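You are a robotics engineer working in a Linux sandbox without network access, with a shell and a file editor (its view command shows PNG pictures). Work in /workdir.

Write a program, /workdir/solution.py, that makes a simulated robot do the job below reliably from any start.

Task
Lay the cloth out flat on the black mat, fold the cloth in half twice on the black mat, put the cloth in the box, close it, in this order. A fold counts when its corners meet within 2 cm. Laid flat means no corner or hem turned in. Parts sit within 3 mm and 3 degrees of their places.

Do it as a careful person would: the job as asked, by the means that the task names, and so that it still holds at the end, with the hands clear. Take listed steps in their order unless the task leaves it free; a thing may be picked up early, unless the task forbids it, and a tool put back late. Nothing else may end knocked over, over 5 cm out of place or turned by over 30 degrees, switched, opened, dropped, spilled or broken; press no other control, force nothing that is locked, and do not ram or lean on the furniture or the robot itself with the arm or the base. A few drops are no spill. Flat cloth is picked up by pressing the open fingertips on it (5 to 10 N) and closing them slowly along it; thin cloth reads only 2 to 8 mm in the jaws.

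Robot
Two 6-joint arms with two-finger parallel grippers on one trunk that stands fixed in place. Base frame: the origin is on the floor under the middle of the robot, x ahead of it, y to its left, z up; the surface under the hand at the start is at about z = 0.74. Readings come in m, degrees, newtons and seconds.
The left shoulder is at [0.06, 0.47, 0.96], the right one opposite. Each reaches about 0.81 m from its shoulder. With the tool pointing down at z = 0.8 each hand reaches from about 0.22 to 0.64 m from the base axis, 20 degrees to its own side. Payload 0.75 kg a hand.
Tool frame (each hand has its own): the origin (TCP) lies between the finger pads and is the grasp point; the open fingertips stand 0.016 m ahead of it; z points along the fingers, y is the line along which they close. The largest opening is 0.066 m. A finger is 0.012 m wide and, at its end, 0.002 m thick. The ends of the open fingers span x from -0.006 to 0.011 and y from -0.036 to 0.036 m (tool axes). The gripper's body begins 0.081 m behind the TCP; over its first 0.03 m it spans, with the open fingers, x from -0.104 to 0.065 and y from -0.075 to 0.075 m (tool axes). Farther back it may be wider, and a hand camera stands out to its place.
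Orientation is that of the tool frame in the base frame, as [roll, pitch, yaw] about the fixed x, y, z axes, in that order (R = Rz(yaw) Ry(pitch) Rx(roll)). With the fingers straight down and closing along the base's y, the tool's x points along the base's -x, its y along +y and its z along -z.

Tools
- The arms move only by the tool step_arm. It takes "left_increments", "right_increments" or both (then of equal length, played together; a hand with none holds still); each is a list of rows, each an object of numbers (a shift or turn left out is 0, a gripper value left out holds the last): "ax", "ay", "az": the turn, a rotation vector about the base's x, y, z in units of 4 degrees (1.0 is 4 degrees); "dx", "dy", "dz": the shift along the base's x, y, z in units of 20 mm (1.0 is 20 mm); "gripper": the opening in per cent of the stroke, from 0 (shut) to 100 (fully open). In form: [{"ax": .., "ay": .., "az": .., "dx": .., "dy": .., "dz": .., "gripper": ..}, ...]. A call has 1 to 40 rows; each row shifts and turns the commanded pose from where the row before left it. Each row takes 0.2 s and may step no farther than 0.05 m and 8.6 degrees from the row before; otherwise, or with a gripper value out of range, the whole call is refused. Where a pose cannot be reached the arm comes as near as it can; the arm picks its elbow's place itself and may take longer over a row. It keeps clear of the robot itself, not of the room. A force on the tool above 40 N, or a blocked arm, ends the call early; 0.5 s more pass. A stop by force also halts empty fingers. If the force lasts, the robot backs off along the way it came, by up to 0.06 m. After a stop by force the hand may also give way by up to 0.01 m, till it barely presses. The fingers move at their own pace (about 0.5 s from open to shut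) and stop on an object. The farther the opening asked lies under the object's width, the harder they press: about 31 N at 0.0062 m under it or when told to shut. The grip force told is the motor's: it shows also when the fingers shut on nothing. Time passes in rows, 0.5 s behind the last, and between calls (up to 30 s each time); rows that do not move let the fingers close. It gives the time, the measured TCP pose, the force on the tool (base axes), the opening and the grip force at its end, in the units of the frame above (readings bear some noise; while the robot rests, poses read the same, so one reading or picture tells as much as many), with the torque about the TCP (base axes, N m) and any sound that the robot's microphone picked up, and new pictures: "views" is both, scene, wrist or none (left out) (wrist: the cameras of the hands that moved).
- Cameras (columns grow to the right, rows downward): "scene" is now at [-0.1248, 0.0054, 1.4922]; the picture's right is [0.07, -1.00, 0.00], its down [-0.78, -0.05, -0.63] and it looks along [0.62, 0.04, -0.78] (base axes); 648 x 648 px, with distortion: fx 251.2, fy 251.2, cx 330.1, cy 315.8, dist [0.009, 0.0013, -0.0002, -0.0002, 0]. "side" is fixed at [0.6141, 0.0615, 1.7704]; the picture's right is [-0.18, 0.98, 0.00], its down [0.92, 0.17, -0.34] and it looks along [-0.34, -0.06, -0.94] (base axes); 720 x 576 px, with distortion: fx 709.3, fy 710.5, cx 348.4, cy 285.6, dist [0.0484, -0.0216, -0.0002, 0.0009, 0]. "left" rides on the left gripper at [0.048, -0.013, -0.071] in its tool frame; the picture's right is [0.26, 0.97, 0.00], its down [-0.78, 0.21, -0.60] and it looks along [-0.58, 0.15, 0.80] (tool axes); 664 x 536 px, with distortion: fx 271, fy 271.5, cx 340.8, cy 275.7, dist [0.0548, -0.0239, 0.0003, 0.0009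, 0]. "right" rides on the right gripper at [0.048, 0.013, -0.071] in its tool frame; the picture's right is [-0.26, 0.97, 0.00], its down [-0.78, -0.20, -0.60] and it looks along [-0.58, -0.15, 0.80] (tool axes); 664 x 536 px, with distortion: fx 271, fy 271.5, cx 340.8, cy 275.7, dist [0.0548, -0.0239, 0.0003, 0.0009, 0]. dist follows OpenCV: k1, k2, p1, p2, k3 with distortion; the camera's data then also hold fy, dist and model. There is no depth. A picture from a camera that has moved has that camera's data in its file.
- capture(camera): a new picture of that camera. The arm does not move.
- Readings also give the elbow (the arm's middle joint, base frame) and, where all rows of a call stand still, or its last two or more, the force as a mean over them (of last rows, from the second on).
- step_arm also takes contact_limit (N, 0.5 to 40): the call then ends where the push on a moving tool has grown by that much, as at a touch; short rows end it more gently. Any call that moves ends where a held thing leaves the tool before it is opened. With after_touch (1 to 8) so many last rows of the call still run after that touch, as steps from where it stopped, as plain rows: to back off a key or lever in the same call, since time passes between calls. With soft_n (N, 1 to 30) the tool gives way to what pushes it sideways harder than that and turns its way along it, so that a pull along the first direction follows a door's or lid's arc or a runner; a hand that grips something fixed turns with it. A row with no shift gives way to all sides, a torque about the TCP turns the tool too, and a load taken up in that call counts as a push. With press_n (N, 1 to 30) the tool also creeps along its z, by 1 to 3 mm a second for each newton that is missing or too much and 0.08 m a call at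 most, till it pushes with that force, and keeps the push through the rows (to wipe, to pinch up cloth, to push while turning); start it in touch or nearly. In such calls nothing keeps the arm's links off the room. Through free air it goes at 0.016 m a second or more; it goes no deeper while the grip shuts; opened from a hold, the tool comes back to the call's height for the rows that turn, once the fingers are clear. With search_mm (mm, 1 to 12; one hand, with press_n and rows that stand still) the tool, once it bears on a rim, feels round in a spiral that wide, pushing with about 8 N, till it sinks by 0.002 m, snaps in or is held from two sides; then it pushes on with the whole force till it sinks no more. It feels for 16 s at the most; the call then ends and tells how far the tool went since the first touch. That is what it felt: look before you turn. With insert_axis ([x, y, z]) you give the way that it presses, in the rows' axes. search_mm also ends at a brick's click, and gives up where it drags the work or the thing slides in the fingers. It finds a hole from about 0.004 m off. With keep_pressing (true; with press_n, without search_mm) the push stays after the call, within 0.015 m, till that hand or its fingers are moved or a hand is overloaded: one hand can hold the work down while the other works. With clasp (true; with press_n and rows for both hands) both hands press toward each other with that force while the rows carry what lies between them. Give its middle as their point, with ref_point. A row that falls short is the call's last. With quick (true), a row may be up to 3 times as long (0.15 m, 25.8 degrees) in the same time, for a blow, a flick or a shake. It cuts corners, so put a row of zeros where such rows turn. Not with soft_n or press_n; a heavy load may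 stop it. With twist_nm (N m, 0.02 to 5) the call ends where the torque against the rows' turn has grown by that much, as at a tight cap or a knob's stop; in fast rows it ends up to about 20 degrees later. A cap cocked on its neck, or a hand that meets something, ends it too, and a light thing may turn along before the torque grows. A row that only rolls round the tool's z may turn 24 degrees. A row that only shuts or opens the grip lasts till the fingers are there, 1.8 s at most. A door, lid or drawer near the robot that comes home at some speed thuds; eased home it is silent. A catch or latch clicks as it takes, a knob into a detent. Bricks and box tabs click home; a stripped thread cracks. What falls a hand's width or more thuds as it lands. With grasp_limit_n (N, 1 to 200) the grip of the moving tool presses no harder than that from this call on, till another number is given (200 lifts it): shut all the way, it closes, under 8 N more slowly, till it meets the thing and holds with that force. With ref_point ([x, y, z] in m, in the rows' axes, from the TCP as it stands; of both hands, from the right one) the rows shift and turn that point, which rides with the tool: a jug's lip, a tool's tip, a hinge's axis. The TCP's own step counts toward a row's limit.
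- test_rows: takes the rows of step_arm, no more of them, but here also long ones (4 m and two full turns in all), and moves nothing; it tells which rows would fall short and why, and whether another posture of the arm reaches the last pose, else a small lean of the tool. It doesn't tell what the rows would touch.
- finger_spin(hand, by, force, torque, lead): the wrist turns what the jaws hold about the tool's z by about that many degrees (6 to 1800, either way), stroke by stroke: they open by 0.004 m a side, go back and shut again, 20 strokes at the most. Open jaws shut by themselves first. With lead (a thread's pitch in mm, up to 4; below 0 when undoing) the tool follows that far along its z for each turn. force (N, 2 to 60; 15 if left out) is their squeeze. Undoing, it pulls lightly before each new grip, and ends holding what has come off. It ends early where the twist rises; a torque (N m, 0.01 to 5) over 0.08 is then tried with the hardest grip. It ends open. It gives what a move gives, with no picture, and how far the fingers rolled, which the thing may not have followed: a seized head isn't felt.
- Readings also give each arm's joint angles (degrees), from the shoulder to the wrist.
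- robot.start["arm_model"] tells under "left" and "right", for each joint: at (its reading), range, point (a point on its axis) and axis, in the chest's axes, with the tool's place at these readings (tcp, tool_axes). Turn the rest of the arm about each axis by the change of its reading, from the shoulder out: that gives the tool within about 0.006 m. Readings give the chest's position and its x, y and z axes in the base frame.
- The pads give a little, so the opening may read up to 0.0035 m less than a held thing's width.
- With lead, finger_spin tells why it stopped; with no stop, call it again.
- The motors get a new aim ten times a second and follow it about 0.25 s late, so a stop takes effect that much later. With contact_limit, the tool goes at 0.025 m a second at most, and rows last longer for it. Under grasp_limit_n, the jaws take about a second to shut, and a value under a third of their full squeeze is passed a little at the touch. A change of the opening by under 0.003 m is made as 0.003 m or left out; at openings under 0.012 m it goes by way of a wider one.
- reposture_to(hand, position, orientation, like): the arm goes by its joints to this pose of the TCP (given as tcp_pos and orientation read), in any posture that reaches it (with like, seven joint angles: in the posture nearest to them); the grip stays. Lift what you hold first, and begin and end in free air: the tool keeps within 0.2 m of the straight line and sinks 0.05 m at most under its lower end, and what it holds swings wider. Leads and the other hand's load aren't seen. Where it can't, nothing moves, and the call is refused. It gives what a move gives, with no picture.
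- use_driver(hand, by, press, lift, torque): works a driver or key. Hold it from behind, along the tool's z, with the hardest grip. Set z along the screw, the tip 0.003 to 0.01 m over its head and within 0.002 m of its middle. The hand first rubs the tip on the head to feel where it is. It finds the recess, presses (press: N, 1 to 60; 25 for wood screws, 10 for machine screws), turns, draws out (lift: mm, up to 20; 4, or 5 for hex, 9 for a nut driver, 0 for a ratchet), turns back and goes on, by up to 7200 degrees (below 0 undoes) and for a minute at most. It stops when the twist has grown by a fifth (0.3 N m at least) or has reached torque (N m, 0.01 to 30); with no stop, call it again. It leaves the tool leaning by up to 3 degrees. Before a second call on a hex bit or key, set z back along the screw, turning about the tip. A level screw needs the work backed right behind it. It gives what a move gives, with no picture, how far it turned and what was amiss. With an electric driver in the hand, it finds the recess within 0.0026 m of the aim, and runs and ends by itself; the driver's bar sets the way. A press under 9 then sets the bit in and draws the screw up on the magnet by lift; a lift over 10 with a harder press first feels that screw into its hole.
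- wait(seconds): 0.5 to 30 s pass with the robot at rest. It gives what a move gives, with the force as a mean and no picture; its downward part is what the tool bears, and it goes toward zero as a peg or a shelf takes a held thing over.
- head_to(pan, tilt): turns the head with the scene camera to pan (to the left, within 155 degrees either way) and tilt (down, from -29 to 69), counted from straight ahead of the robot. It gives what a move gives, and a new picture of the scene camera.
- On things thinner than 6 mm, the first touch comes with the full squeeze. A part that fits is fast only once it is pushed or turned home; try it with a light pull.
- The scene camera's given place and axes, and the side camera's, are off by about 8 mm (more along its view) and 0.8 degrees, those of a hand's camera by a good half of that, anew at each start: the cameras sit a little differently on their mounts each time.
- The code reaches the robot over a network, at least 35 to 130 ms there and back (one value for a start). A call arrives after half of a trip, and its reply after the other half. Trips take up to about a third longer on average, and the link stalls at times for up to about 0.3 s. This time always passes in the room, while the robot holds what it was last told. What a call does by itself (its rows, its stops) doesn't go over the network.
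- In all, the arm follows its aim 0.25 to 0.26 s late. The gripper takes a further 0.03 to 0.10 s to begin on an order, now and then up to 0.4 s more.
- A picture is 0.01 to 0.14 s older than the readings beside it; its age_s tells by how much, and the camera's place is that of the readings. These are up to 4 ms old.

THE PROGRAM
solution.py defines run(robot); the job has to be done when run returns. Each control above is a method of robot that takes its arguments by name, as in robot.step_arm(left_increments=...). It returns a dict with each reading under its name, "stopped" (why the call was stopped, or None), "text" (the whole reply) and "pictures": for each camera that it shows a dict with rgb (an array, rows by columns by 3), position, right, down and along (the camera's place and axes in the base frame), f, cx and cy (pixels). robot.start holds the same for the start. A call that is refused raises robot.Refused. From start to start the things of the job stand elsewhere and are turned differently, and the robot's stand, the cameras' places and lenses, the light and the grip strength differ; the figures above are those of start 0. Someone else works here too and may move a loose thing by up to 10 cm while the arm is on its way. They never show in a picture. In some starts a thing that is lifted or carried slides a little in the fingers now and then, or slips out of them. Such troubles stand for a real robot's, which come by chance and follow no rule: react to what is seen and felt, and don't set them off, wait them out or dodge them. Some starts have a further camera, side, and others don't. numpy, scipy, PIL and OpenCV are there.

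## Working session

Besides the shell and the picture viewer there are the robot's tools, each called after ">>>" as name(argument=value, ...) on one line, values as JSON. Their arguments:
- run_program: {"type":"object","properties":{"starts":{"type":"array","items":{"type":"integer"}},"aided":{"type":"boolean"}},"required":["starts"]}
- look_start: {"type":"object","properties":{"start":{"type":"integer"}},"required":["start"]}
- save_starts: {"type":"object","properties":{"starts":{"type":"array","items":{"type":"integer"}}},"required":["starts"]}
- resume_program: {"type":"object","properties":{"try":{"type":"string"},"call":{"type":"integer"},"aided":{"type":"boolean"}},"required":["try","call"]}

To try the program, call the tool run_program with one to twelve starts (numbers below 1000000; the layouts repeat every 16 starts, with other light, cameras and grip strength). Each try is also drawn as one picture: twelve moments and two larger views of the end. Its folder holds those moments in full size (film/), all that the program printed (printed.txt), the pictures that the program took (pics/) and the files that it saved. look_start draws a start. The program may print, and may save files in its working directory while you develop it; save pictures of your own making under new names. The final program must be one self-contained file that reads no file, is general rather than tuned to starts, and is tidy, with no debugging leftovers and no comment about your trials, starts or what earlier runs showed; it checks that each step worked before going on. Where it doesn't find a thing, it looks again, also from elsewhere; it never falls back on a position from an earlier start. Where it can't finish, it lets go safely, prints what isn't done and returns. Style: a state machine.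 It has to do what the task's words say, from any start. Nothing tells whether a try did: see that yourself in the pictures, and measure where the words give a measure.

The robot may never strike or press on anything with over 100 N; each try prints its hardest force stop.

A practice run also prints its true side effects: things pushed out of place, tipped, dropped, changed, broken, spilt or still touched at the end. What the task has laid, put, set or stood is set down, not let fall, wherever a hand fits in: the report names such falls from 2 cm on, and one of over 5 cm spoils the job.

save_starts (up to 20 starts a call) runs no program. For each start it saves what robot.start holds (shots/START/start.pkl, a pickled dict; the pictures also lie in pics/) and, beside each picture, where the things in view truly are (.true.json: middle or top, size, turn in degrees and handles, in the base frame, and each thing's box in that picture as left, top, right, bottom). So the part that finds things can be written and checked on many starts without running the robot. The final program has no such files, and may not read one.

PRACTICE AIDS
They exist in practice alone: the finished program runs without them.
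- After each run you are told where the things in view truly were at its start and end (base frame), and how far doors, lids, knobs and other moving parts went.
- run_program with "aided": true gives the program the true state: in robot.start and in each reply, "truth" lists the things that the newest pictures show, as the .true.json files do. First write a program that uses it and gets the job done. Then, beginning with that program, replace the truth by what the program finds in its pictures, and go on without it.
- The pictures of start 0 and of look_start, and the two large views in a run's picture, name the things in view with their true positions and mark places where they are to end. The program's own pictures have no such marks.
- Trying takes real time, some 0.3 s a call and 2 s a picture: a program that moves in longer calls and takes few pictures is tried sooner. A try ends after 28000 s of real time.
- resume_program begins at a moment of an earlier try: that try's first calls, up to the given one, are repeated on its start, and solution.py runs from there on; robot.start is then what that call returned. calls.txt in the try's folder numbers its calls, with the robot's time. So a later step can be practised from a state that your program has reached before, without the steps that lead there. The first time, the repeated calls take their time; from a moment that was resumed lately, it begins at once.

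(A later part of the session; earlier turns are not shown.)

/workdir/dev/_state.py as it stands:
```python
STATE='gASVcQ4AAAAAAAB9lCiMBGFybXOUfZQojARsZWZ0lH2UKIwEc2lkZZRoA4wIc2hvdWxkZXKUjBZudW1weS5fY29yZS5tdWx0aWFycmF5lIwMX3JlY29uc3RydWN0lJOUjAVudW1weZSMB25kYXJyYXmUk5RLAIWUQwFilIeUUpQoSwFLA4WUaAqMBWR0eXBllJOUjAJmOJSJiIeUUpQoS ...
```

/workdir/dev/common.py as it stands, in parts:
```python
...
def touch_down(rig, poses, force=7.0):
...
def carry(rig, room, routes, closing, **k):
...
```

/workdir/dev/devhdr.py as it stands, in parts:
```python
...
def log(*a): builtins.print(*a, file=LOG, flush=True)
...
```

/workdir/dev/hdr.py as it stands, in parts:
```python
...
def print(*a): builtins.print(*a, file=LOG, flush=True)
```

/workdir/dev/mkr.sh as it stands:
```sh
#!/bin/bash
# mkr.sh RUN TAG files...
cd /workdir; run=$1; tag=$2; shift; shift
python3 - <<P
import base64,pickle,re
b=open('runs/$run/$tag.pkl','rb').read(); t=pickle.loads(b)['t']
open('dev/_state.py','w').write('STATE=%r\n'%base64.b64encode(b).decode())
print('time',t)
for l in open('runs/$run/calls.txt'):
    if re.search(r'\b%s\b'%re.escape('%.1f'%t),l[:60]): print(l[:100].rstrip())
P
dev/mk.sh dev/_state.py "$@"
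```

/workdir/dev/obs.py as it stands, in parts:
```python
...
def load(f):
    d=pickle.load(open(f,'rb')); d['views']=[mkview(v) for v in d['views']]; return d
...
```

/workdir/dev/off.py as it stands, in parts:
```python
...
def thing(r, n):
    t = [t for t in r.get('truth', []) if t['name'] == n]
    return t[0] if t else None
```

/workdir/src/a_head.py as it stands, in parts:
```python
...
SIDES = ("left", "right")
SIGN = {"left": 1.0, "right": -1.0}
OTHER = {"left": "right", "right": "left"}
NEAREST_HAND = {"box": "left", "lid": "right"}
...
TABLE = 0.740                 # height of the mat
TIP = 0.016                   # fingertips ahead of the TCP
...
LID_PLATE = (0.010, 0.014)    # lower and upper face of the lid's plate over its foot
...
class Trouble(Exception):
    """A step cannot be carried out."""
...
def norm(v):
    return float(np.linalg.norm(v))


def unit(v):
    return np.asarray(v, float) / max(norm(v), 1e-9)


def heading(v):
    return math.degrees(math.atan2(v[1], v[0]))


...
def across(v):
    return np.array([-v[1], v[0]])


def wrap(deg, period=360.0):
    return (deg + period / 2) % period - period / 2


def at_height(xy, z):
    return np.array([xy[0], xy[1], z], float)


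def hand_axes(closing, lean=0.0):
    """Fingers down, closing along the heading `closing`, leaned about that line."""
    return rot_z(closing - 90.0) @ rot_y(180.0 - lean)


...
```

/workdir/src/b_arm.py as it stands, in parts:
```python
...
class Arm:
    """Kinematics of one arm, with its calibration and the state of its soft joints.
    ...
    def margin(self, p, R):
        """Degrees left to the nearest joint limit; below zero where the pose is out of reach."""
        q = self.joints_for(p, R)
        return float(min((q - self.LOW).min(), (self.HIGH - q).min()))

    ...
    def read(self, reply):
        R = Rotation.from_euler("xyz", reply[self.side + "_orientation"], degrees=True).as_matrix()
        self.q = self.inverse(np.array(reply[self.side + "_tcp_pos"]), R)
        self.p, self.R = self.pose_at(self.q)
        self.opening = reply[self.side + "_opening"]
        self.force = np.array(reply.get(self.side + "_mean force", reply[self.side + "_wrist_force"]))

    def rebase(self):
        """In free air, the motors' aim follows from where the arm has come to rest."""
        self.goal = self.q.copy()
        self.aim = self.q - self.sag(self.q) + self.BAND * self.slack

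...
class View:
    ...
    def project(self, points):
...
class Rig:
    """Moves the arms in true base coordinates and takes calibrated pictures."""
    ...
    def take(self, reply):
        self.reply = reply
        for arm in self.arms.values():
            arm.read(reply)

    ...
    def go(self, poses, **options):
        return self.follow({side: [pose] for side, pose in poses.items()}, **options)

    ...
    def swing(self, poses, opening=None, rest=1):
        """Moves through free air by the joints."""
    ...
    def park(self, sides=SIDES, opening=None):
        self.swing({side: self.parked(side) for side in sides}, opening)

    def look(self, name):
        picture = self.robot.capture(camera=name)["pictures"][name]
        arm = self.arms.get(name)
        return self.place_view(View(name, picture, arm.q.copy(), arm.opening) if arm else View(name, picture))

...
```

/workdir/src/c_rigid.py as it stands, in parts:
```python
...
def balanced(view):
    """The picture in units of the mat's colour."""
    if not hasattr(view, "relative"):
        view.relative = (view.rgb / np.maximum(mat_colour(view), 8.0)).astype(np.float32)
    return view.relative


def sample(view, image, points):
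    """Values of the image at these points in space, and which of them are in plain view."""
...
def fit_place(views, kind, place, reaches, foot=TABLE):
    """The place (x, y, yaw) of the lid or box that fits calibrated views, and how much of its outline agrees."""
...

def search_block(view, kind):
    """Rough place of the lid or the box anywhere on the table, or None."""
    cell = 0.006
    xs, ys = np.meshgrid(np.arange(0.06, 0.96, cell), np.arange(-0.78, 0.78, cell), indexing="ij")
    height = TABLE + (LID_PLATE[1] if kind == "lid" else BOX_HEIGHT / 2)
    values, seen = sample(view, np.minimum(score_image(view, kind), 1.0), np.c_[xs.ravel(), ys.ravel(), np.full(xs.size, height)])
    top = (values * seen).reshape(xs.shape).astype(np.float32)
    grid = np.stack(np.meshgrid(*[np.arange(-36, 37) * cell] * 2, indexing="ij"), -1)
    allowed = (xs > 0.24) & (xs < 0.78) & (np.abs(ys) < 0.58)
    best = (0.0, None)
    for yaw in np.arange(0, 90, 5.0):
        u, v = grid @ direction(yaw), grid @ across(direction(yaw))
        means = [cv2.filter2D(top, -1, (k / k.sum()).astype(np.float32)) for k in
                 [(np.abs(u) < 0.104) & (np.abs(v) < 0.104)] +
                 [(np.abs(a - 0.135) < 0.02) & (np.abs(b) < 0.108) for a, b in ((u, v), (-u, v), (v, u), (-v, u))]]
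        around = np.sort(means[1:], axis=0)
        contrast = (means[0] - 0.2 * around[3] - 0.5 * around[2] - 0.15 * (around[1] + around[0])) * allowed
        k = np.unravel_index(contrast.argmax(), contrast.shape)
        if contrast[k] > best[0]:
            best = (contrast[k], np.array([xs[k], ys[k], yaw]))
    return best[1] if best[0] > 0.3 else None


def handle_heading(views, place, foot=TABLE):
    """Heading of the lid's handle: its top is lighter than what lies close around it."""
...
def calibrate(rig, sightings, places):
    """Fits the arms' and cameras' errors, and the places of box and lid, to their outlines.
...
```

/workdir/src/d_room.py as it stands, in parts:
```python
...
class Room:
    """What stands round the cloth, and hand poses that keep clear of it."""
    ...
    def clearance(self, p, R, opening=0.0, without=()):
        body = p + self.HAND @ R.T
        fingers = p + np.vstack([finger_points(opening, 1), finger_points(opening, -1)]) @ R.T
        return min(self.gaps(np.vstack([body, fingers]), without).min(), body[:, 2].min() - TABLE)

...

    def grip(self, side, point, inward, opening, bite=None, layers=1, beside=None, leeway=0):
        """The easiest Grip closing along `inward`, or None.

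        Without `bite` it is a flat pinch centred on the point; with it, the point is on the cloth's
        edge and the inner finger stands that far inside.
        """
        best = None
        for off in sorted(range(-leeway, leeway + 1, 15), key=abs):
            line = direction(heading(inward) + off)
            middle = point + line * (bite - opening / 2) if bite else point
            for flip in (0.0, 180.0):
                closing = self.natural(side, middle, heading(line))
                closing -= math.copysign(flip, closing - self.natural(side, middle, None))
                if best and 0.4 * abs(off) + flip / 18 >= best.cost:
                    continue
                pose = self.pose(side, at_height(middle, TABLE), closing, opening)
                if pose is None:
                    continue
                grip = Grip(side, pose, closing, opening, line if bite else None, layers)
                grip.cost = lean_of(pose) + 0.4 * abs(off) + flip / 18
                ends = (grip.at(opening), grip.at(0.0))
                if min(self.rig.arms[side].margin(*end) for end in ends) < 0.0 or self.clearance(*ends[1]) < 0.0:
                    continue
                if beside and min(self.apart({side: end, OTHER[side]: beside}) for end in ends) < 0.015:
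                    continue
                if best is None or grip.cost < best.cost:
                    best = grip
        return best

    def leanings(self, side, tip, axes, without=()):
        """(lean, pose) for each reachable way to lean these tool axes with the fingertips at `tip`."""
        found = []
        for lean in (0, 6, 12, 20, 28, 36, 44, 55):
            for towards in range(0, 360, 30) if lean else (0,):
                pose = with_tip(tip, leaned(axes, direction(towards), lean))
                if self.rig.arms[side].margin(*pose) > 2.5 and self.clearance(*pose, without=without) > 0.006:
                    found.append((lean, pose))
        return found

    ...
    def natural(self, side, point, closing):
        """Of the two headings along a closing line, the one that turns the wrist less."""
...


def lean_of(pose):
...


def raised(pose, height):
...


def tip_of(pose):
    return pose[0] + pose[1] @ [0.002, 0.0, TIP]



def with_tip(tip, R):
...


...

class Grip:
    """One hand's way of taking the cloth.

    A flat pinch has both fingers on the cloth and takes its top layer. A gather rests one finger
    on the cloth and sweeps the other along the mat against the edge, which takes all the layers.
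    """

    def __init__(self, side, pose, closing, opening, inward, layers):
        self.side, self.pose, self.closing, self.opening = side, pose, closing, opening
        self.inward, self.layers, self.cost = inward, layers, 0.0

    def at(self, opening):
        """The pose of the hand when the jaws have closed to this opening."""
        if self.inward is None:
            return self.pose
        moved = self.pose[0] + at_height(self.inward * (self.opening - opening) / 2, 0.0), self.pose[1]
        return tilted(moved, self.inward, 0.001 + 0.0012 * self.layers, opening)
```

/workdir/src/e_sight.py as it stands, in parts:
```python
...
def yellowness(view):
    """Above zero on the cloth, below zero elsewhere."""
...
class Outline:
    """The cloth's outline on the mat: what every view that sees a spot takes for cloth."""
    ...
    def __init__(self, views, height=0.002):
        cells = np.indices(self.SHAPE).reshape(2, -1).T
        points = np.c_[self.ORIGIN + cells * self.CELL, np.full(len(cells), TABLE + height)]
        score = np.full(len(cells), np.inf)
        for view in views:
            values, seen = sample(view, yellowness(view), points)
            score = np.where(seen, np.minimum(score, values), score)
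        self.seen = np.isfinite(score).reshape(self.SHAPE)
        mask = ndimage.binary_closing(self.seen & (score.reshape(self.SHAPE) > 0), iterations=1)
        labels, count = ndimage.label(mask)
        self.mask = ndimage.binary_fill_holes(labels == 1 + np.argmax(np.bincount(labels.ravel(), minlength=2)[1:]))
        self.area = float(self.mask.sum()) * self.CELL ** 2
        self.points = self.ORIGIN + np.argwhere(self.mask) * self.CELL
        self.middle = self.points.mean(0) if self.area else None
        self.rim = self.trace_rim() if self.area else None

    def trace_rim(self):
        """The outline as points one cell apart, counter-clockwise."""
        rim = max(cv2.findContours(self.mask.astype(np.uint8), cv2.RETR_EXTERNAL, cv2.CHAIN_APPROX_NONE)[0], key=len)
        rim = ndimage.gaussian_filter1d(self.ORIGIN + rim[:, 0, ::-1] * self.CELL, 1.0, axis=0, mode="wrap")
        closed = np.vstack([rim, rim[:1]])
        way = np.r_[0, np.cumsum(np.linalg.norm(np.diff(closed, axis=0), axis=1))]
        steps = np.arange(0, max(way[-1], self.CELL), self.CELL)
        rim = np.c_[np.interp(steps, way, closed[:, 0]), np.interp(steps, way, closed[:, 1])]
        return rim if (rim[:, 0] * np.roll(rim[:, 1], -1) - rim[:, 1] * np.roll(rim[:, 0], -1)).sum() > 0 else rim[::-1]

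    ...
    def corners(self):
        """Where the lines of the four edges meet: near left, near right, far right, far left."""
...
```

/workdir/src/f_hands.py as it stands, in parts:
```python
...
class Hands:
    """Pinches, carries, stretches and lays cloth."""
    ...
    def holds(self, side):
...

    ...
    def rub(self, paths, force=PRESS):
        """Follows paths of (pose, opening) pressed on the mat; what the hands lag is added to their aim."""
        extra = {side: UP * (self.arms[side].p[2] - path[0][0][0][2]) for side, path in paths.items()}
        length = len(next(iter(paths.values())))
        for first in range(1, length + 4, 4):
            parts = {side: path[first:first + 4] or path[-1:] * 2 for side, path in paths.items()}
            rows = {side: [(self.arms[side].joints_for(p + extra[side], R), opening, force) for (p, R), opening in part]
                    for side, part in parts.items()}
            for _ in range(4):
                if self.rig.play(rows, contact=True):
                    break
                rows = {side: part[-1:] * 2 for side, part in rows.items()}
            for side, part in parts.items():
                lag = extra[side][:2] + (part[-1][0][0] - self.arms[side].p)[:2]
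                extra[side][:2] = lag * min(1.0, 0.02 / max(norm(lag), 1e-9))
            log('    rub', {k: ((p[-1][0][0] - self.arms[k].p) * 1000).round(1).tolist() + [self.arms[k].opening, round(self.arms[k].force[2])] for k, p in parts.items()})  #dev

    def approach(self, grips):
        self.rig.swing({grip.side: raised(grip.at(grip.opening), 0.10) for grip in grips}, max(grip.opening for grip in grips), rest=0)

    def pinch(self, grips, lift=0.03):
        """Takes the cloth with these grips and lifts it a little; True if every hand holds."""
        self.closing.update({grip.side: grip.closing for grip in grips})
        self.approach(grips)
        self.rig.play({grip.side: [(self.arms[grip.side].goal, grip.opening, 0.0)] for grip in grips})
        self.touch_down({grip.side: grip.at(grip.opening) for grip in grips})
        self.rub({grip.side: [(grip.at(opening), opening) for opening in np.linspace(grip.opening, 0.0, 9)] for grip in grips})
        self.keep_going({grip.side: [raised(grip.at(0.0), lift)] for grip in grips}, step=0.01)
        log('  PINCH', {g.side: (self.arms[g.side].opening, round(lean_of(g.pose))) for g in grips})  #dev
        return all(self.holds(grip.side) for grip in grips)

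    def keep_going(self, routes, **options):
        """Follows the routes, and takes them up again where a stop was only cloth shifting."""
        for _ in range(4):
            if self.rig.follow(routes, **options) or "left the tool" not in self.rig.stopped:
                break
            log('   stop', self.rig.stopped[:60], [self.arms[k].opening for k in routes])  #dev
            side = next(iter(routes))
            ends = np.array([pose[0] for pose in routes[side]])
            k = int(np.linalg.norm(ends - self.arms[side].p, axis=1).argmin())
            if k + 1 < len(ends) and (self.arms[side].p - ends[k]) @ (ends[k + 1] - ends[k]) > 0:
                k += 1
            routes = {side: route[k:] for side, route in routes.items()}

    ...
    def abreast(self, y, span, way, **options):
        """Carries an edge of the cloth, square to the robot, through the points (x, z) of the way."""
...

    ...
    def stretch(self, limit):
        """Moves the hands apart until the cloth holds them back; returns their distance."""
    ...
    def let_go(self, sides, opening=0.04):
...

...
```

View /workdir/view/m.png

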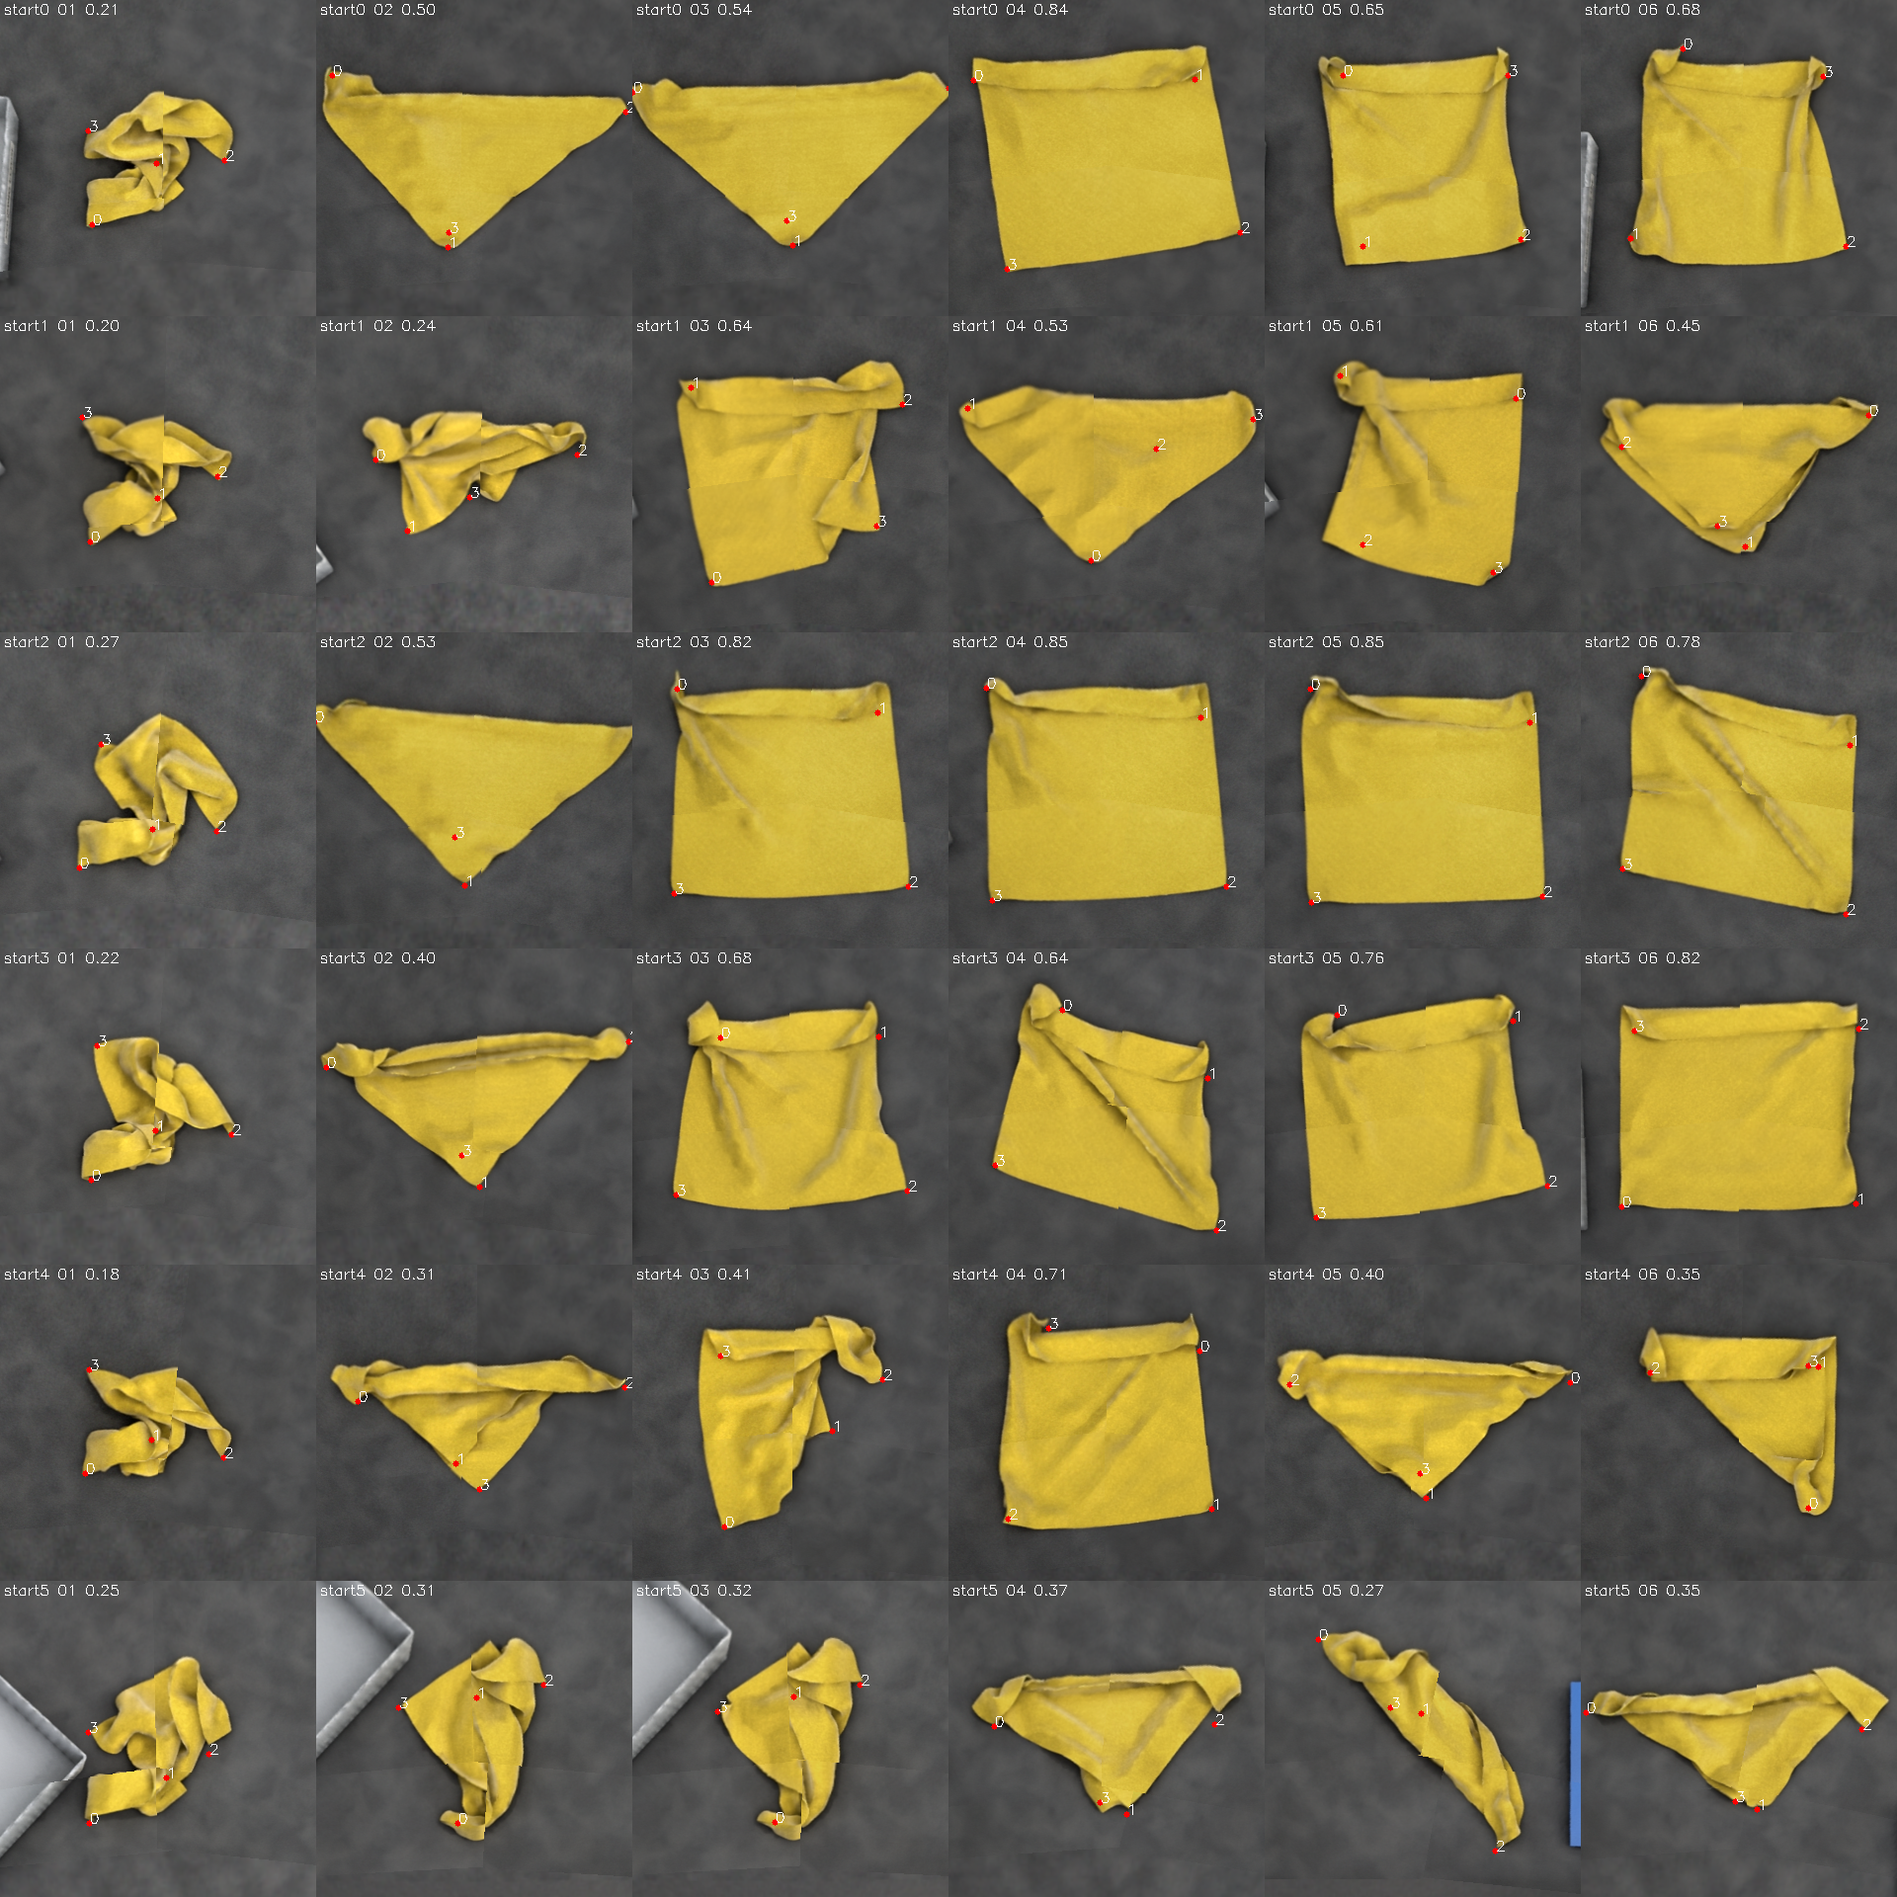

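```bash
cd /workdir; ls shots/0 shots/0/pics; cat shots/0/pics/*scene*.true.json | python3 -c "
import json,sys
d=json.load(sys.stdin)
for t in (d if isinstance(d,list) else d.get('things',d)): print(t)"; cat runs/051_start7/printed.txt | head -20; ls runs/051_start7; grep -n 'def ' dev/x.py dev/y.py
```

```text
shots/0:
pics
start.pkl

shots/0/pics:
000_left.json
000_left.png
000_left.true.json
000_right.json
000_right.png
000_right.true.json
000_scene.json
000_scene.png
000_scene.true.json
000_side.json
000_side.png
000_side.true.json
{'name': 'cloth', 'centre': [0.454, 0.008, 0.764], 'corners': [[0.519, -0.08, 0.764], [0.493, 0.087, 0.741], [0.369, 0.089, 0.752], [0.468, -0.101, 0.752]], 'top_z': 0.809, 'own_corners': [[0.368, 0.081, 0.741], [0.45, -0.004, 0.741], [0.454, -0.095, 0.751], [0.493, 0.087, 0.741]], 'lies_open': 0.21, 'box': [315, 298, 370, 339]}
{'name': 'box', 'top': [0.416, 0.294, 0.744], 'size': [0.206, 0.206], 'yaw': -4.0}
{'name': 'cloth box', 'centre': [0.416, 0.294, 0.77], 'size': [0.216, 0.216, 0.06], 'yaw': -4.0, 'tilt': 0, 'foot_top_z': [0.74, 0.8], 'box': [215, 291, 296, 354]}
{'name': 'box lid', 'centre': [0.383, -0.254, 0.759], 'size': [0.216, 0.216, 0.039], 'yaw': 94.0, 'tilt': 0, 'foot_top_z': [0.74, 0.779], 'box': [378, 313, 455, 366]}
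calls.txt
f2.pkl
film
film.png
log.txt
pics
printed.txt
shot01.png
shot02.png
shot03.png
shot04.png
shot05.png
shot06.png
shot07.png
shot08.png
shot09.png
shot10.png
shot11.png
shot12.png
snap01.pkl
snap02.pkl
solution.py
dev/x.py:1:def twice(self, corners, shift=0.017, bite=0.036, pull=0.0):
dev/y.py:1:def flip(s, side, P, A, P2, A2, w=0.07, bite=0.04, pitch=30, release='pressed', over=0.0):
```

View /workdir/start0/pics/000_side.png

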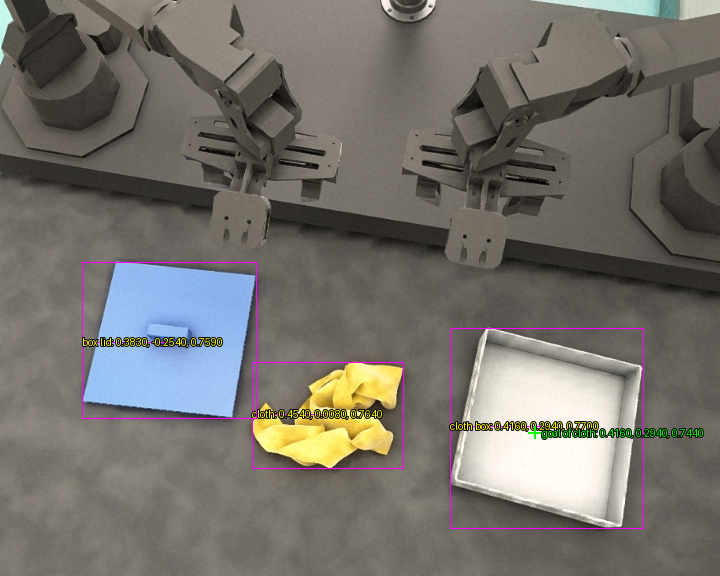

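```bash
cd /workdir; mkdir -p old/src_v2; cp src/*.py old/src_v2/; 
python3 - <<'P'
import re
s=open('src/d_room.py').read()
a=s.index('    def grip(self, side, point, inward'); b=s.index('    def leanings(')
new='''    def grips(self, side, point, closing, opening, leeway=0, without=()):
        """Ways to set both fingertips on the mat round this point, the easiest first.

        They close along the heading `closing`, give or take `leeway` degrees.
        """
        arm, found = self.rig.arms[side], []
        ahead = self.natural(side, point, None)
        for off in range(-leeway, leeway + 1, 15):
            for flip in (0.0, 180.0):
                line = ahead + wrap(closing + off + flip - ahead)
                for lean in range(-42, 43, 6):
                    tip = at_height(point, TABLE + 0.007 * abs(math.sin(math.radians(lean))))
                    pose = with_tip(tip, hand_axes(line, lean))
                    if min(arm.margin(*raised(pose, rise)) for rise in (0.0, 0.06)) > 2.5 and self.clearance(*pose, opening, without) > 0.006:
                        found.append(Grip(side, pose, line, opening, abs(lean) + 0.6 * abs(off) + abs(line - ahead) / 15))
        return sorted(found, key=lambda grip: grip.cost)

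    def together(self, lefts, rights, gap=0.025):
        """The easiest two of these grips that leave room for each other, or None."""
        if not (lefts and rights):
            return None
        lefts, rights = lefts[:40], rights[:40]
        spaces = self.spaces([grip.pose for grip in lefts], [grip.pose for grip in rights])
        costs = np.where(spaces > gap, np.hypot.outer([grip.cost for grip in lefts], [grip.cost for grip in rights]), np.inf)
        a, b = np.unravel_index(costs.argmin(), costs.shape)
        return [lefts[a], rights[b]] if np.isfinite(costs[a, b]) else None

'''
s=s[:a]+new+s[b:]
a=s.index('class Grip:')
s=s[:a]+'''class Grip:
    """Where and how one hand sets its open fingers down."""

    def __init__(self, side, pose, closing, opening, cost):
        self.side, self.pose, self.closing, self.opening, self.cost = side, pose, closing, opening, cost
'''
s=s.replace('''def tip_of(pose):
    return pose[0] + pose[1] @ [0.002, 0.0, TIP]


''','''def moved(pose, shift):
    return pose[0] + at_height(shift, 0.0), pose[1]


def tip_of(pose):
    return pose[0] + pose[1] @ [0.002, 0.0, TIP]

''')
open('src/d_room.py','w').write(s)

s=open('src/f_hands.py').read()
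a=s.index('    def approach(self'); b=s.index('    def keep_going')
s=s[:a]+'''    def approach(self, grips):
        """Brings the open fingers over their places; hands close together come in from outside."""
        opening = max(grip.opening for grip in grips)
        outward = {grip.side: np.zeros(2) for grip in grips}
        if len(grips) == 2 and norm(grips[0].pose[0] - grips[1].pose[0]) < 0.27:
            outward = {a.side: unit(a.pose[0] - b.pose[0])[:2] * 0.06 for a, b in (grips, grips[::-1])}
        self.rig.swing({grip.side: raised(moved(grip.pose, outward[grip.side]), 0.13) for grip in grips}, opening, rest=0)
        self.rig.go({grip.side: raised(grip.pose, 0.07) for grip in grips})

    def pinch(self, grips, lift=0.03):
        """From over their places, takes the cloth with these grips and lifts it; True if every hand holds."""
        self.closing.update({grip.side: grip.closing for grip in grips})
        self.touch_down({grip.side: grip.pose for grip in grips})
        self.rub({grip.side: [(grip.pose, opening) for opening in np.linspace(grip.opening, 0.0, 9)] for grip in grips})
        self.keep_going({grip.side: [raised(grip.pose, lift)] for grip in grips}, step=0.01)
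        log('  PINCH', {g.side: (self.arms[g.side].opening, round(lean_of(g.pose))) for g in grips})  #dev
        return all(self.holds(grip.side) for grip in grips)

'''+s[b:]
s=s.replace("            log('    rub', {k: ((p[-1][0][0] - self.arms[k].p) * 1000).round(1).tolist() + [self.arms[k].opening, round(self.arms[k].force[2])] for k, p in parts.items()})  #dev\n","")
open('src/f_hands.py','w').write(s)

s=open('src/e_sight.py').read()
s=s.replace('''        self.seen = np.isfinite''','''        self.views = views
        self.seen = np.isfinite''')
s=s.rstrip('\n')+'''


# ---------------------------------------------------------------- looking round

class Eyes:
    """Takes the cameras to where they see a thing, and keeps the room's places up to date."""
    HEAD = (0.0, 45.0)

    def __init__(self, rig, room):
        self.rig, self.room = rig, room

    def viewpoint(self, side, target, distance, roll=0.0, least=0, beyond=-1.0):
        """The most upright free pose that shows the target from at least `beyond` to the hand's own side."""
        for lean in range(least, 70, 4):
            pose = self.rig.viewpoint(side, target, distance, lean, roll)
            if self.rig.arms[side].margin(*pose) > 2.0 and self.room.clearance(*pose) > 0.02 and pose[0][1] * SIGN[side] > beyond:
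                return pose
        return None

    def views_from(self, poses):
        poses = {side: pose for side, pose in poses.items() if pose}
        if poses:
            self.rig.swing(poses, rest=2)
        return [self.rig.look(side) for side in poses]

    def turn_head(self, pan, tilt):
        self.rig.take(self.rig.robot.head_to(pan=pan, tilt=tilt))

    def lookouts(self):
        """Views of the whole table: from the head first, then from elsewhere."""
        self.rig.park(opening=0.0)
        yield self.rig.look("scene")
        for pan in (25.0, -25.0):
            self.turn_head(pan, self.HEAD[1] + 8.0)
            view = self.rig.look("scene")
            self.turn_head(*self.HEAD)
            yield view
        for y in (0.35, 0.12):
            yield from self.views_from({side: self.viewpoint(side, at_height((0.48, y * SIGN[side]), TABLE), 0.45, beyond=0.12) for side in SIDES})

    def search(self, kind, foot=TABLE):
        """Rough place of the lid or the box."""
        for view in self.lookouts():
            place = search_block(view, kind, foot)
            if place is not None:
                place, agreeing = fit_place([view], kind, place, (8, 4) if view.q is None else (30, 12, 5), foot)
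                if agreeing:
                    return place
        raise Trouble("the %s is nowhere to be seen" % kind)

    def survey(self):
        """Finds box and lid, and calibrates arms and cameras on their outlines."""
        rig = self.rig
        self.turn_head(*self.HEAD)
        for _ in range(3):
            places = {kind: self.search(kind) for kind in NEAREST_HAND}
            targets = {side: at_height(places[kind], TABLE + 0.02) for kind, side in NEAREST_HAND.items()}
            kinds = {side: kind for kind, side in NEAREST_HAND.items()}
            scene = rig.look("scene")
            sightings = [(kind, scene) for kind in places]
            for distance, lean, roll in ((0.42, 35, 0), (0.34, 20, 65), (0.30, -8, 40), (0.36, 5, -20), (0.33, 20, -70), (0.27, 10, 0)):
                poses = {side: self.viewpoint(side, targets[side], distance, roll * SIGN[side], lean) for side in SIDES}
                sightings += [(kinds[view.name], view) for view in self.views_from(poses)]
            for side in SIDES:
                rig.park()
                for distance, roll in ((0.36, 0), (0.32, 50), (0.32, -50)):
                    pose = self.viewpoint(side, targets[OTHER[side]], distance, roll)
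                    sightings += [(kinds[OTHER[side]], view) for view in self.views_from({side: pose})]
            rig.park()
            places, agrees = calibrate(rig, sightings, places)
            log('SURVEY', places, np.array(agrees) * 1)  #dev
            own = [[agree for (kind, view), agree in zip(sightings, agrees) if view.name == side and kind == kinds[side]] for side in SIDES]
            if all(agrees[:2]) and all(len(flags) >= 4 and sum(flags) >= len(flags) - 1 for flags in own):
                self.room.places = places
                return
        raise Trouble("the cameras do not agree on box and lid")

    def find(self, kind, side, foot=TABLE):
        """Place of the lid (with its handle's heading) or the box, as this hand's camera sees it."""
        place = self.room.places[kind]
        for attempt in range(4):
            if attempt:
                place = self.search(kind, foot)
            self.rig.park([OTHER[side]])
            views = []
            for distance, roll in ((0.33, 40.0), (0.30, -30.0)):
                views += self.views_from({side: self.viewpoint(side, at_height(place, foot + 0.02), distance, roll + 10.0 * attempt)})
            if not views:
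                continue
            place, agreeing = fit_place(views, kind, place, (16, 7, 4), foot)
            log('FIND', kind, side, place, agreeing)  #dev
            if agreeing >= 50 * len(views):
                if kind == "lid":
                    place[2] = handle_heading(views, place, foot)
                self.room.places[kind] = place
                return place
        raise Trouble("the %s cannot be made out" % kind)

    def cloth(self, height=0.002):
        """The cloth's outline, from two to four views of the hands' cameras."""
        for view in self.lookouts():
            rough = Outline([view], 0.01)
            if rough.area > 0.004:
                break
        else:
            raise Trouble("the cloth is nowhere to be seen")
        low, high = rough.points.min(0), rough.points.max(0)
        middle, reach = (low + high) / 2, max(0.04, (high[0] - low[0]) / 2 - 0.07)
        views = []
        for ahead in (-reach - 0.02, reach - 0.02) if norm(high - low) > 0.26 or rough.area < 0.02 else (-0.05,):
            poses = {}
            for side in SIDES:
                target = at_height(middle + [ahead, 0.03 * SIGN[side]], TABLE)
                roll = 0.8 * heading(target - self.rig.arms[side].shoulder)
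                poses[side] = self.viewpoint(side, target, 0.42, roll, beyond=middle[1] * SIGN[side] + 0.11)
            views += self.views_from(poses)
        outline = Outline(views, height)
        if (outline.seen_at(rough.points)).mean() < 0.99:
            outline = Outline(views + [view], height)
        if outline.area < 0.003:
            raise Trouble("the cloth cannot be made out")
        JOB.record(outline)  #dev
        return outline
'''
s=s.replace('''    def trace_rim(self):''','''    def cells(self, points):
        return tuple(np.clip(np.round((points - self.ORIGIN) / self.CELL).astype(int), 0, np.array(self.SHAPE) - 1).T)

    def seen_at(self, points):
        return self.seen[self.cells(points)]

    def covers(self, points):
        return self.mask[self.cells(points)]

    def trace_rim(self):''')
open('src/e_sight.py','w').write(s)

s=open('src/c_rigid.py').read()
s=s.replace('def search_block(view, kind):','def search_block(view, kind, foot=TABLE):').replace('height = TABLE + (LID_PLATE[1] if kind','height = foot + (LID_PLATE[1] if kind')
open('src/c_rigid.py','w').write(s)
P
cat > src/g_spread.py <<'P'

# ---------------------------------------------------------------- spreading

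class Spreader:
    """Takes the cloth by two corners, lets it hang between the hands and lays it down trailing."""
    LANE = -0.02                  # y of the laid cloth's middle
    NEAR, FAR = 0.275, 0.56       # x of the hands at the end of a lay towards or away from the robot
    INSET, OPENING = 0.022, 0.040

    def __init__(self, rig, room, eyes, hands):
        self.rig, self.room, self.eyes, self.hands = rig, room, eyes, hands
        self.held = []            # where the corners that were held last have been laid
        self.chance = np.random.default_rng(0)

    def corner_grips(self, side, tip):
        """Closing across the corner's diagonal leaves its tip straight."""
        return self.room.grips(side, tip.point - tip.outward * self.INSET, heading(tip.outward) + 90.0, self.OPENING, leeway=30)

    def choose(self, outline):
        """The tips to take, by hand, and the grips for them; corners that hung free are the safest."""
        tips = outline.tips()[:8]
        doubts = [tip.doubt + self.chance.normal(0.0, 0.2) + 3.5 * any(norm(tip.point - p) < 0.07 for p in self.held) for tip in tips]
        grips = [{side: self.corner_grips(side, tip) for side in SIDES} for tip in tips]
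        pairs = []
        for a, left in enumerate(tips):
            for b, right in enumerate(tips):
                gap = norm(left.point - right.point)
                if gap > 0.08 and (left.point - right.point)[1] > -0.3 * gap:
                    pairs.append((doubts[a] + doubts[b] + 60 * max(0.0, gap - 0.33) + 10 * max(0.0, 0.24 - gap), a, b))
        pairs.sort()
        for cost, a, b in pairs:
            both = self.room.together(grips[a]["left"], grips[b]["right"])
            if both and cost < pairs[0][0] + 1.5:
                return {"left": tips[a], "right": tips[b]}, both
        single = [(doubt + options[side][0].cost / 30 - 8.0 * SIGN[side] * (tip.point - outline.middle)[1], k, side)
                  for k, (tip, doubt, options) in enumerate(zip(tips, doubts, grips)) for side in SIDES if options[side]]
        if not single:
            raise Trouble("the cloth is out of reach")
        _, k, side = min(single)
        return {side: tips[k]}, grips[k][side][:1]

    def step(self, outline):
        """One go at opening the cloth further."""
        tips, grips = self.choose(outline)
        JOB.chosen(tips, grips)  #dev
        if len(grips) == 1:
            self.rig.park([OTHER[grips[0].side]])
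        self.hands.approach(grips)
        self.hands.pinch(grips, lift=0.04)
        holding = [side for side in tips if self.hands.holds(side)]
        if len(holding) == 2:
            line = tips["left"].point - tips["right"].point
            self.lay(tips, 1.0 if (outline.middle - tips["left"].point) @ across(line) > 0 else -1.0)
        else:
            self.hands.let_go([side for side in tips if side not in holding])
            if holding:
                self.draw_out(holding[0])

    def draw_out(self, side):
        """Draws one held corner to the near side of its own hand."""
        hands = self.hands
        self.rig.park([OTHER[side]])
        end = np.array([0.30, self.LANE + 0.16 * SIGN[side]])
        hands.carry({side: [at_height(hands.tip(side), 0.86), at_height(end, 0.80), at_height(end, 0.755)]})
        hands.let_go([side])
        self.held = []

    def lay(self, tips, way):
        """Lays the cloth with the hands going away from the robot (way 1) or towards it (way -1)."""
        hands = self.hands
        span = max(0.19, hands.span() - 0.03)
        hands.carry({side: [at_height(hands.tip(side), 0.86)] for side in SIDES}, rest=0)
        for side in SIDES:
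            hands.closing[side] += wrap(SIGN[side] * (90.0 - 45.0 * way) - heading(tips[side].outward))
        end = self.FAR if way > 0 else self.NEAR
        hands.abreast(self.LANE, span, [(0.42 - 0.05 * way, 1.07)])
        span = hands.stretch(0.40)
        JOB.hung(span)  #dev
        span = min(span - 0.010, 0.38)
        hands.abreast(self.LANE, span, [(end - way * back, z) for back, z in
                                        ((0.32, 1.07), (0.29, 1.0), (0.13, 0.83), (0.04, 0.775), (0.0, 0.752))])
        self.held = [hands.tip(side)[:2] for side in SIDES]
        hands.let_go(SIDES)
P
cat > dev/lab2.py <<'P'
def mosaic(views,c,half=0.21,px=420,z=0.743):
    g=np.stack(np.meshgrid(np.linspace(half,-half,px),np.linspace(half,-half,px),indexing='ij'),-1).reshape(-1,2)+c
    P=np.c_[g,np.full(len(g),z)]; best=np.full(len(g),1e9); out=np.zeros((len(g),3))
    for v in views:
        im=balanced(v); val,seen=sample(v,im,P); gain=2.9/np.median(im[yellowness(v)>0.3][:,0]) if (yellowness(v)>0.3).sum()>50 else 1
        cost=np.linalg.norm(P[:,:2]-v.C[:2],axis=1)+(5 if v.name=='scene' else 0); cost[~seen]=1e9
        k=cost<best; out[k]=val[k]*gain; best[k]=cost[k]
    return np.clip(out*72,0,255).reshape(px,px,3)[...,::-1].astype(np.uint8).copy(), lambda p:(int((half-(p[1]-c[1]))/(2*half)*px),int((half-(p[0]-c[0]))/(2*half)*px))

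class Lab:
    def __init__(s, rig, room):
        s.rig, s.room = rig, room; s.n = 0; s.t = None; s.oc = np.zeros((4, 3)); s.text = ''
        s.aided = 'truth' in rig.robot.start
    def get(s, name):
        if not s.aided: return None
        for cam in ('side', 'scene'):
            try: t = thing(s.rig.robot.capture(camera=cam), name)
            except s.rig.robot.Refused: continue
            if t: return t
    def truth(s, text=''):
        t = s.t = s.get('cloth')
        if not t: return
        s.oc = oc = np.array(t['own_corners'])
        log('TRUTH', text, 't=%.0f' % s.rig.reply['time'], 'open', t['lies_open'], 'top', t['top_z'], 'sides', [round(1000 * norm(oc[i] - oc[i - 1])) for i in range(4)], 'max', round(1000 * max(norm(a - b) for a in oc for b in oc)), t['own_corners'])
        return oc
    def dump(s, views, tag='snap', **more):
        s.n += 1
        pickle.dump(dict(views=[{k: v for k, v in w.__dict__.items() if k not in ('relative', 'yellow')} for w in views], truth=s.t, places=s.room.places, text=s.text, **more), open('%s%02d.pkl' % (tag, s.n), 'wb'))
    def record(s, o):
        s.truth('look %d %s' % (s.n + 1, s.text)); s.dump(o.views)
        lo, hi = o.points.min(0), o.points.max(0)
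        im, s.px = mosaic(o.views, (lo + hi) / 2, max(0.14, (hi - lo).max() / 2 + 0.03), 480)
        if s.t:
            for i, p in enumerate(s.oc): cv2.circle(im, s.px(p), 2, (0, 0, 255), -1); cv2.putText(im, str(i), (s.px(p)[0] + 4 + 9 * (i % 2), s.px(p)[1] + 12 * (i // 2)), 0, 0.45, (255, 255, 255), 1)
        shot(im, '%d %s %.2f' % (s.n, s.text, s.t['lies_open'] if s.t else -1)); s.last = len(SHOTS)
    def mark(s, points, colour=(0, 255, 0)):
        im = SHOTS[s.last - 1]
        for p in points: cv2.circle(im, s.px(p), 9, colour, 2)
        cv2.imwrite('shot%02d.png' % s.last, im)
    def label(s, p):
        d = np.linalg.norm(s.oc[:, :2] - p, axis=1); return 'c%d/%dmm' % (d.argmin(), 1000 * d.min())
    def chosen(s, tips, grips):
        log('CHOSEN', [(k, s.label(t.point), round(t.doubt, 1)) for k, t in tips.items()], [(round(g.closing), round(lean_of(g.pose)), round(g.cost)) for g in grips]); s.mark([t.point for t in tips.values()])
    def hung(s, span):
        log('SPAN', round(span, 3), [s.rig.arms[k].opening for k in SIDES])
    def side_shot(s, text):
        shot(s.rig.look('scene').rgb[130:430, 190:490, ::-1].repeat(2, 0).repeat(2, 1), text)
    def close_up(s, side, text):
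        a = s.rig.arms[side]; v = s.rig.look(side); u = v.project(tip_of((a.p, a.R)))[0].astype(int)
        shot(cv2.resize(v.rgb[u[1] - 150:u[1] + 150, u[0] - 150:u[0] + 150, ::-1], None, fx=1.6, fy=1.6), text)
P
cat > dev/common.py.new <<'P'

def save_state(rig, room, tag='state', extra=None):
    arms = {}
    for s, a in rig.arms.items():
        d = dict(a.__dict__); d['lens'] = {k: v for k, v in a.lens.items() if k != 'rgb'}; arms[s] = d
    pickle.dump(dict(arms=arms, scene=rig.scene_error, places=room.places, extra=extra, t=rig.reply['time']), open(tag + '.pkl', 'wb'))
    log('SAVED', tag, 'time', rig.reply['time'])

def load_state(robot):
    import base64
    st = pickle.loads(base64.b64decode(STATE))
    rig = Rig.__new__(Rig); rig.robot = robot; rig.arms = {}; rig.scene_error = st['scene']; rig.stopped = None
    for s, d in st['arms'].items():
        a = Arm.__new__(Arm); a.__dict__.update(d); rig.arms[s] = a
    rig.take(robot.wait(seconds=0.5))
    for a in rig.arms.values(): a.rebase()
    room = Room(rig); room.places = st['places']
    return rig, room, st['extra']

def topview(view, centre, half=0.06, px=400, z=0.742):
    g = np.stack(np.meshgrid(np.linspace(half, -half, px), np.linspace(half, -half, px), indexing='ij'), -1).reshape(-1, 2) + np.asarray(centre)[:2]
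    v, seen = sample(view, view.rgb, np.c_[g, np.full(len(g), z)])
    return (v * seen[:, None]).reshape(px, px, 3)[..., ::-1].astype(np.uint8).copy()

SHOTS = []
def shot(im, text=''):
    im = im.copy(); cv2.putText(im, text, (4, 18), 0, 0.6, (0, 0, 255), 2); SHOTS.append(im); cv2.imwrite('shot%02d.png' % len(SHOTS), im)
P
cp dev/common.py old/common_v1.py; cat dev/common.py.new dev/lab2.py > dev/common.py; rm dev/common.py.new dev/lab2.py; mv src/h_fold.py old/h_fold_v3.py
cat > dev/e32.py <<'P'
def run(robot):
    global JOB
    rig, room, _ = load_state(robot); JOB = L = Lab(rig, room); L.aided = True
    E = Eyes(rig, room); H = Hands(rig, room); S = Spreader(rig, room, E, H)
    o = E.cloth(); S.held = list(o.corners()[2:])
    for inset, opening in ((0.022, 0.040), (0.022, 0.040), (0.014, 0.05), (0.014, 0.05)):
        S.INSET, S.OPENING = inset, opening; L.text = '%d/%d' % (inset * 1000, opening * 1000)
        S.step(o); o = E.cloth()
P
dev/mkr.sh 035_start7 flat dev/e32.py
```

```text
time 451.8
270 451.8 s step_arm
271 451.8 s capture
built
```

>>> resume_program(try="035_start7", call=271, aided=true)

```text
start 7: the program crashed; ended at 484 s after 20 calls; force stops 0; side effects: wipe cloth is still touched; picture: runs/052_start7/film.png
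truly, at the start (base frame, m): cloth middle [0.44, -0.002, 0.765], its own corners [[0.339, 0.046, 0.741], [0.424, -0.017, 0.741], [0.452, -0.08, 0.758], [0.436, 0.087, 0.741]], 22% lying open; black mat top [0.483, -0.02, 0.74], turned -90.0 degrees; box top [0.452, 0.231, 0.744], turned 157.0 degrees; cloth box middle [0.452, 0.231, 0.77], turned 157.0 degrees; box lid middle [0.443, -0.403, 0.759], turned -180.0 degrees
truly, at the end (base frame, m): cloth middle [0.431, -0.135, 0.746], its own corners [[0.582, 0.026, 0.748], [0.279, 0.009, 0.741], [0.281, -0.292, 0.787], [0.583, -0.284, 0.754]], 95% lying open; black mat top [0.483, -0.02, 0.74], turned -90.0 degrees; box top [0.41, 0.386, 0.744], turned 158.0 degrees; cloth box middle [0.41, 0.386, 0.77], turned 158.0 degrees; box lid middle [0.358, -0.471, 0.759], turned -180.0 degrees
Traceback (most recent call last):
  File "solution.py", line 1311, in run
    S.step(o); o = E.cloth()
    ~~~~~~^^^
  File "solution.py", line 1189, in step
    self.hands.let_go([side for side in tips if side not in holding])
    ~~~~~~~~~~~~~~~~~^^^^^^^^^^^^^^^^^^^^^^^^^^^^^^^^^^^^^^^^^^^^^^^^
  File "solution.py", line 1129, in let_go
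    self.rig.play({side: [(self.arms[side].goal, opening * t, 0.0) for t in (0.3, 0.6, 1, 1)] for side in sides})
    ~~~~~~~~~~~~~^^^^^^^^^^^^^^^^^^^^^^^^^^^^^^^^^^^^^^^^^^^^^^^^^^^^^^^^^^^^^^^^^^^^^^^^^^^^^^^^^^^^^^^^^^^^^^^^
  File "solution.py", line 294, in play
    length = len(next(iter(paths.values())))
                 ~~~~^^^^^^^^^^^^^^^^^^^^^^
StopIteration
```

```bash
cd /workdir; dev/lg runs/052_start7/log.txt; grep -n "truly" -A0 runs/051_start7/*.txt | head -2
```

```text
TRUTH look 1 t=462 open 1.0 top 0.755 sides [306, 295, 310, 311] max 441 [[0.583, 0.026, 0.749], [0.288, 0.015, 0.741], [0.281, -0.295, 0.741], [0.591, -0.28, 0.754]]
CHOSEN [('right', 'c2/2mm', (1.1))] [(139, 0, 1)]
 PINCH {'right': (0.0019, 0)}
```

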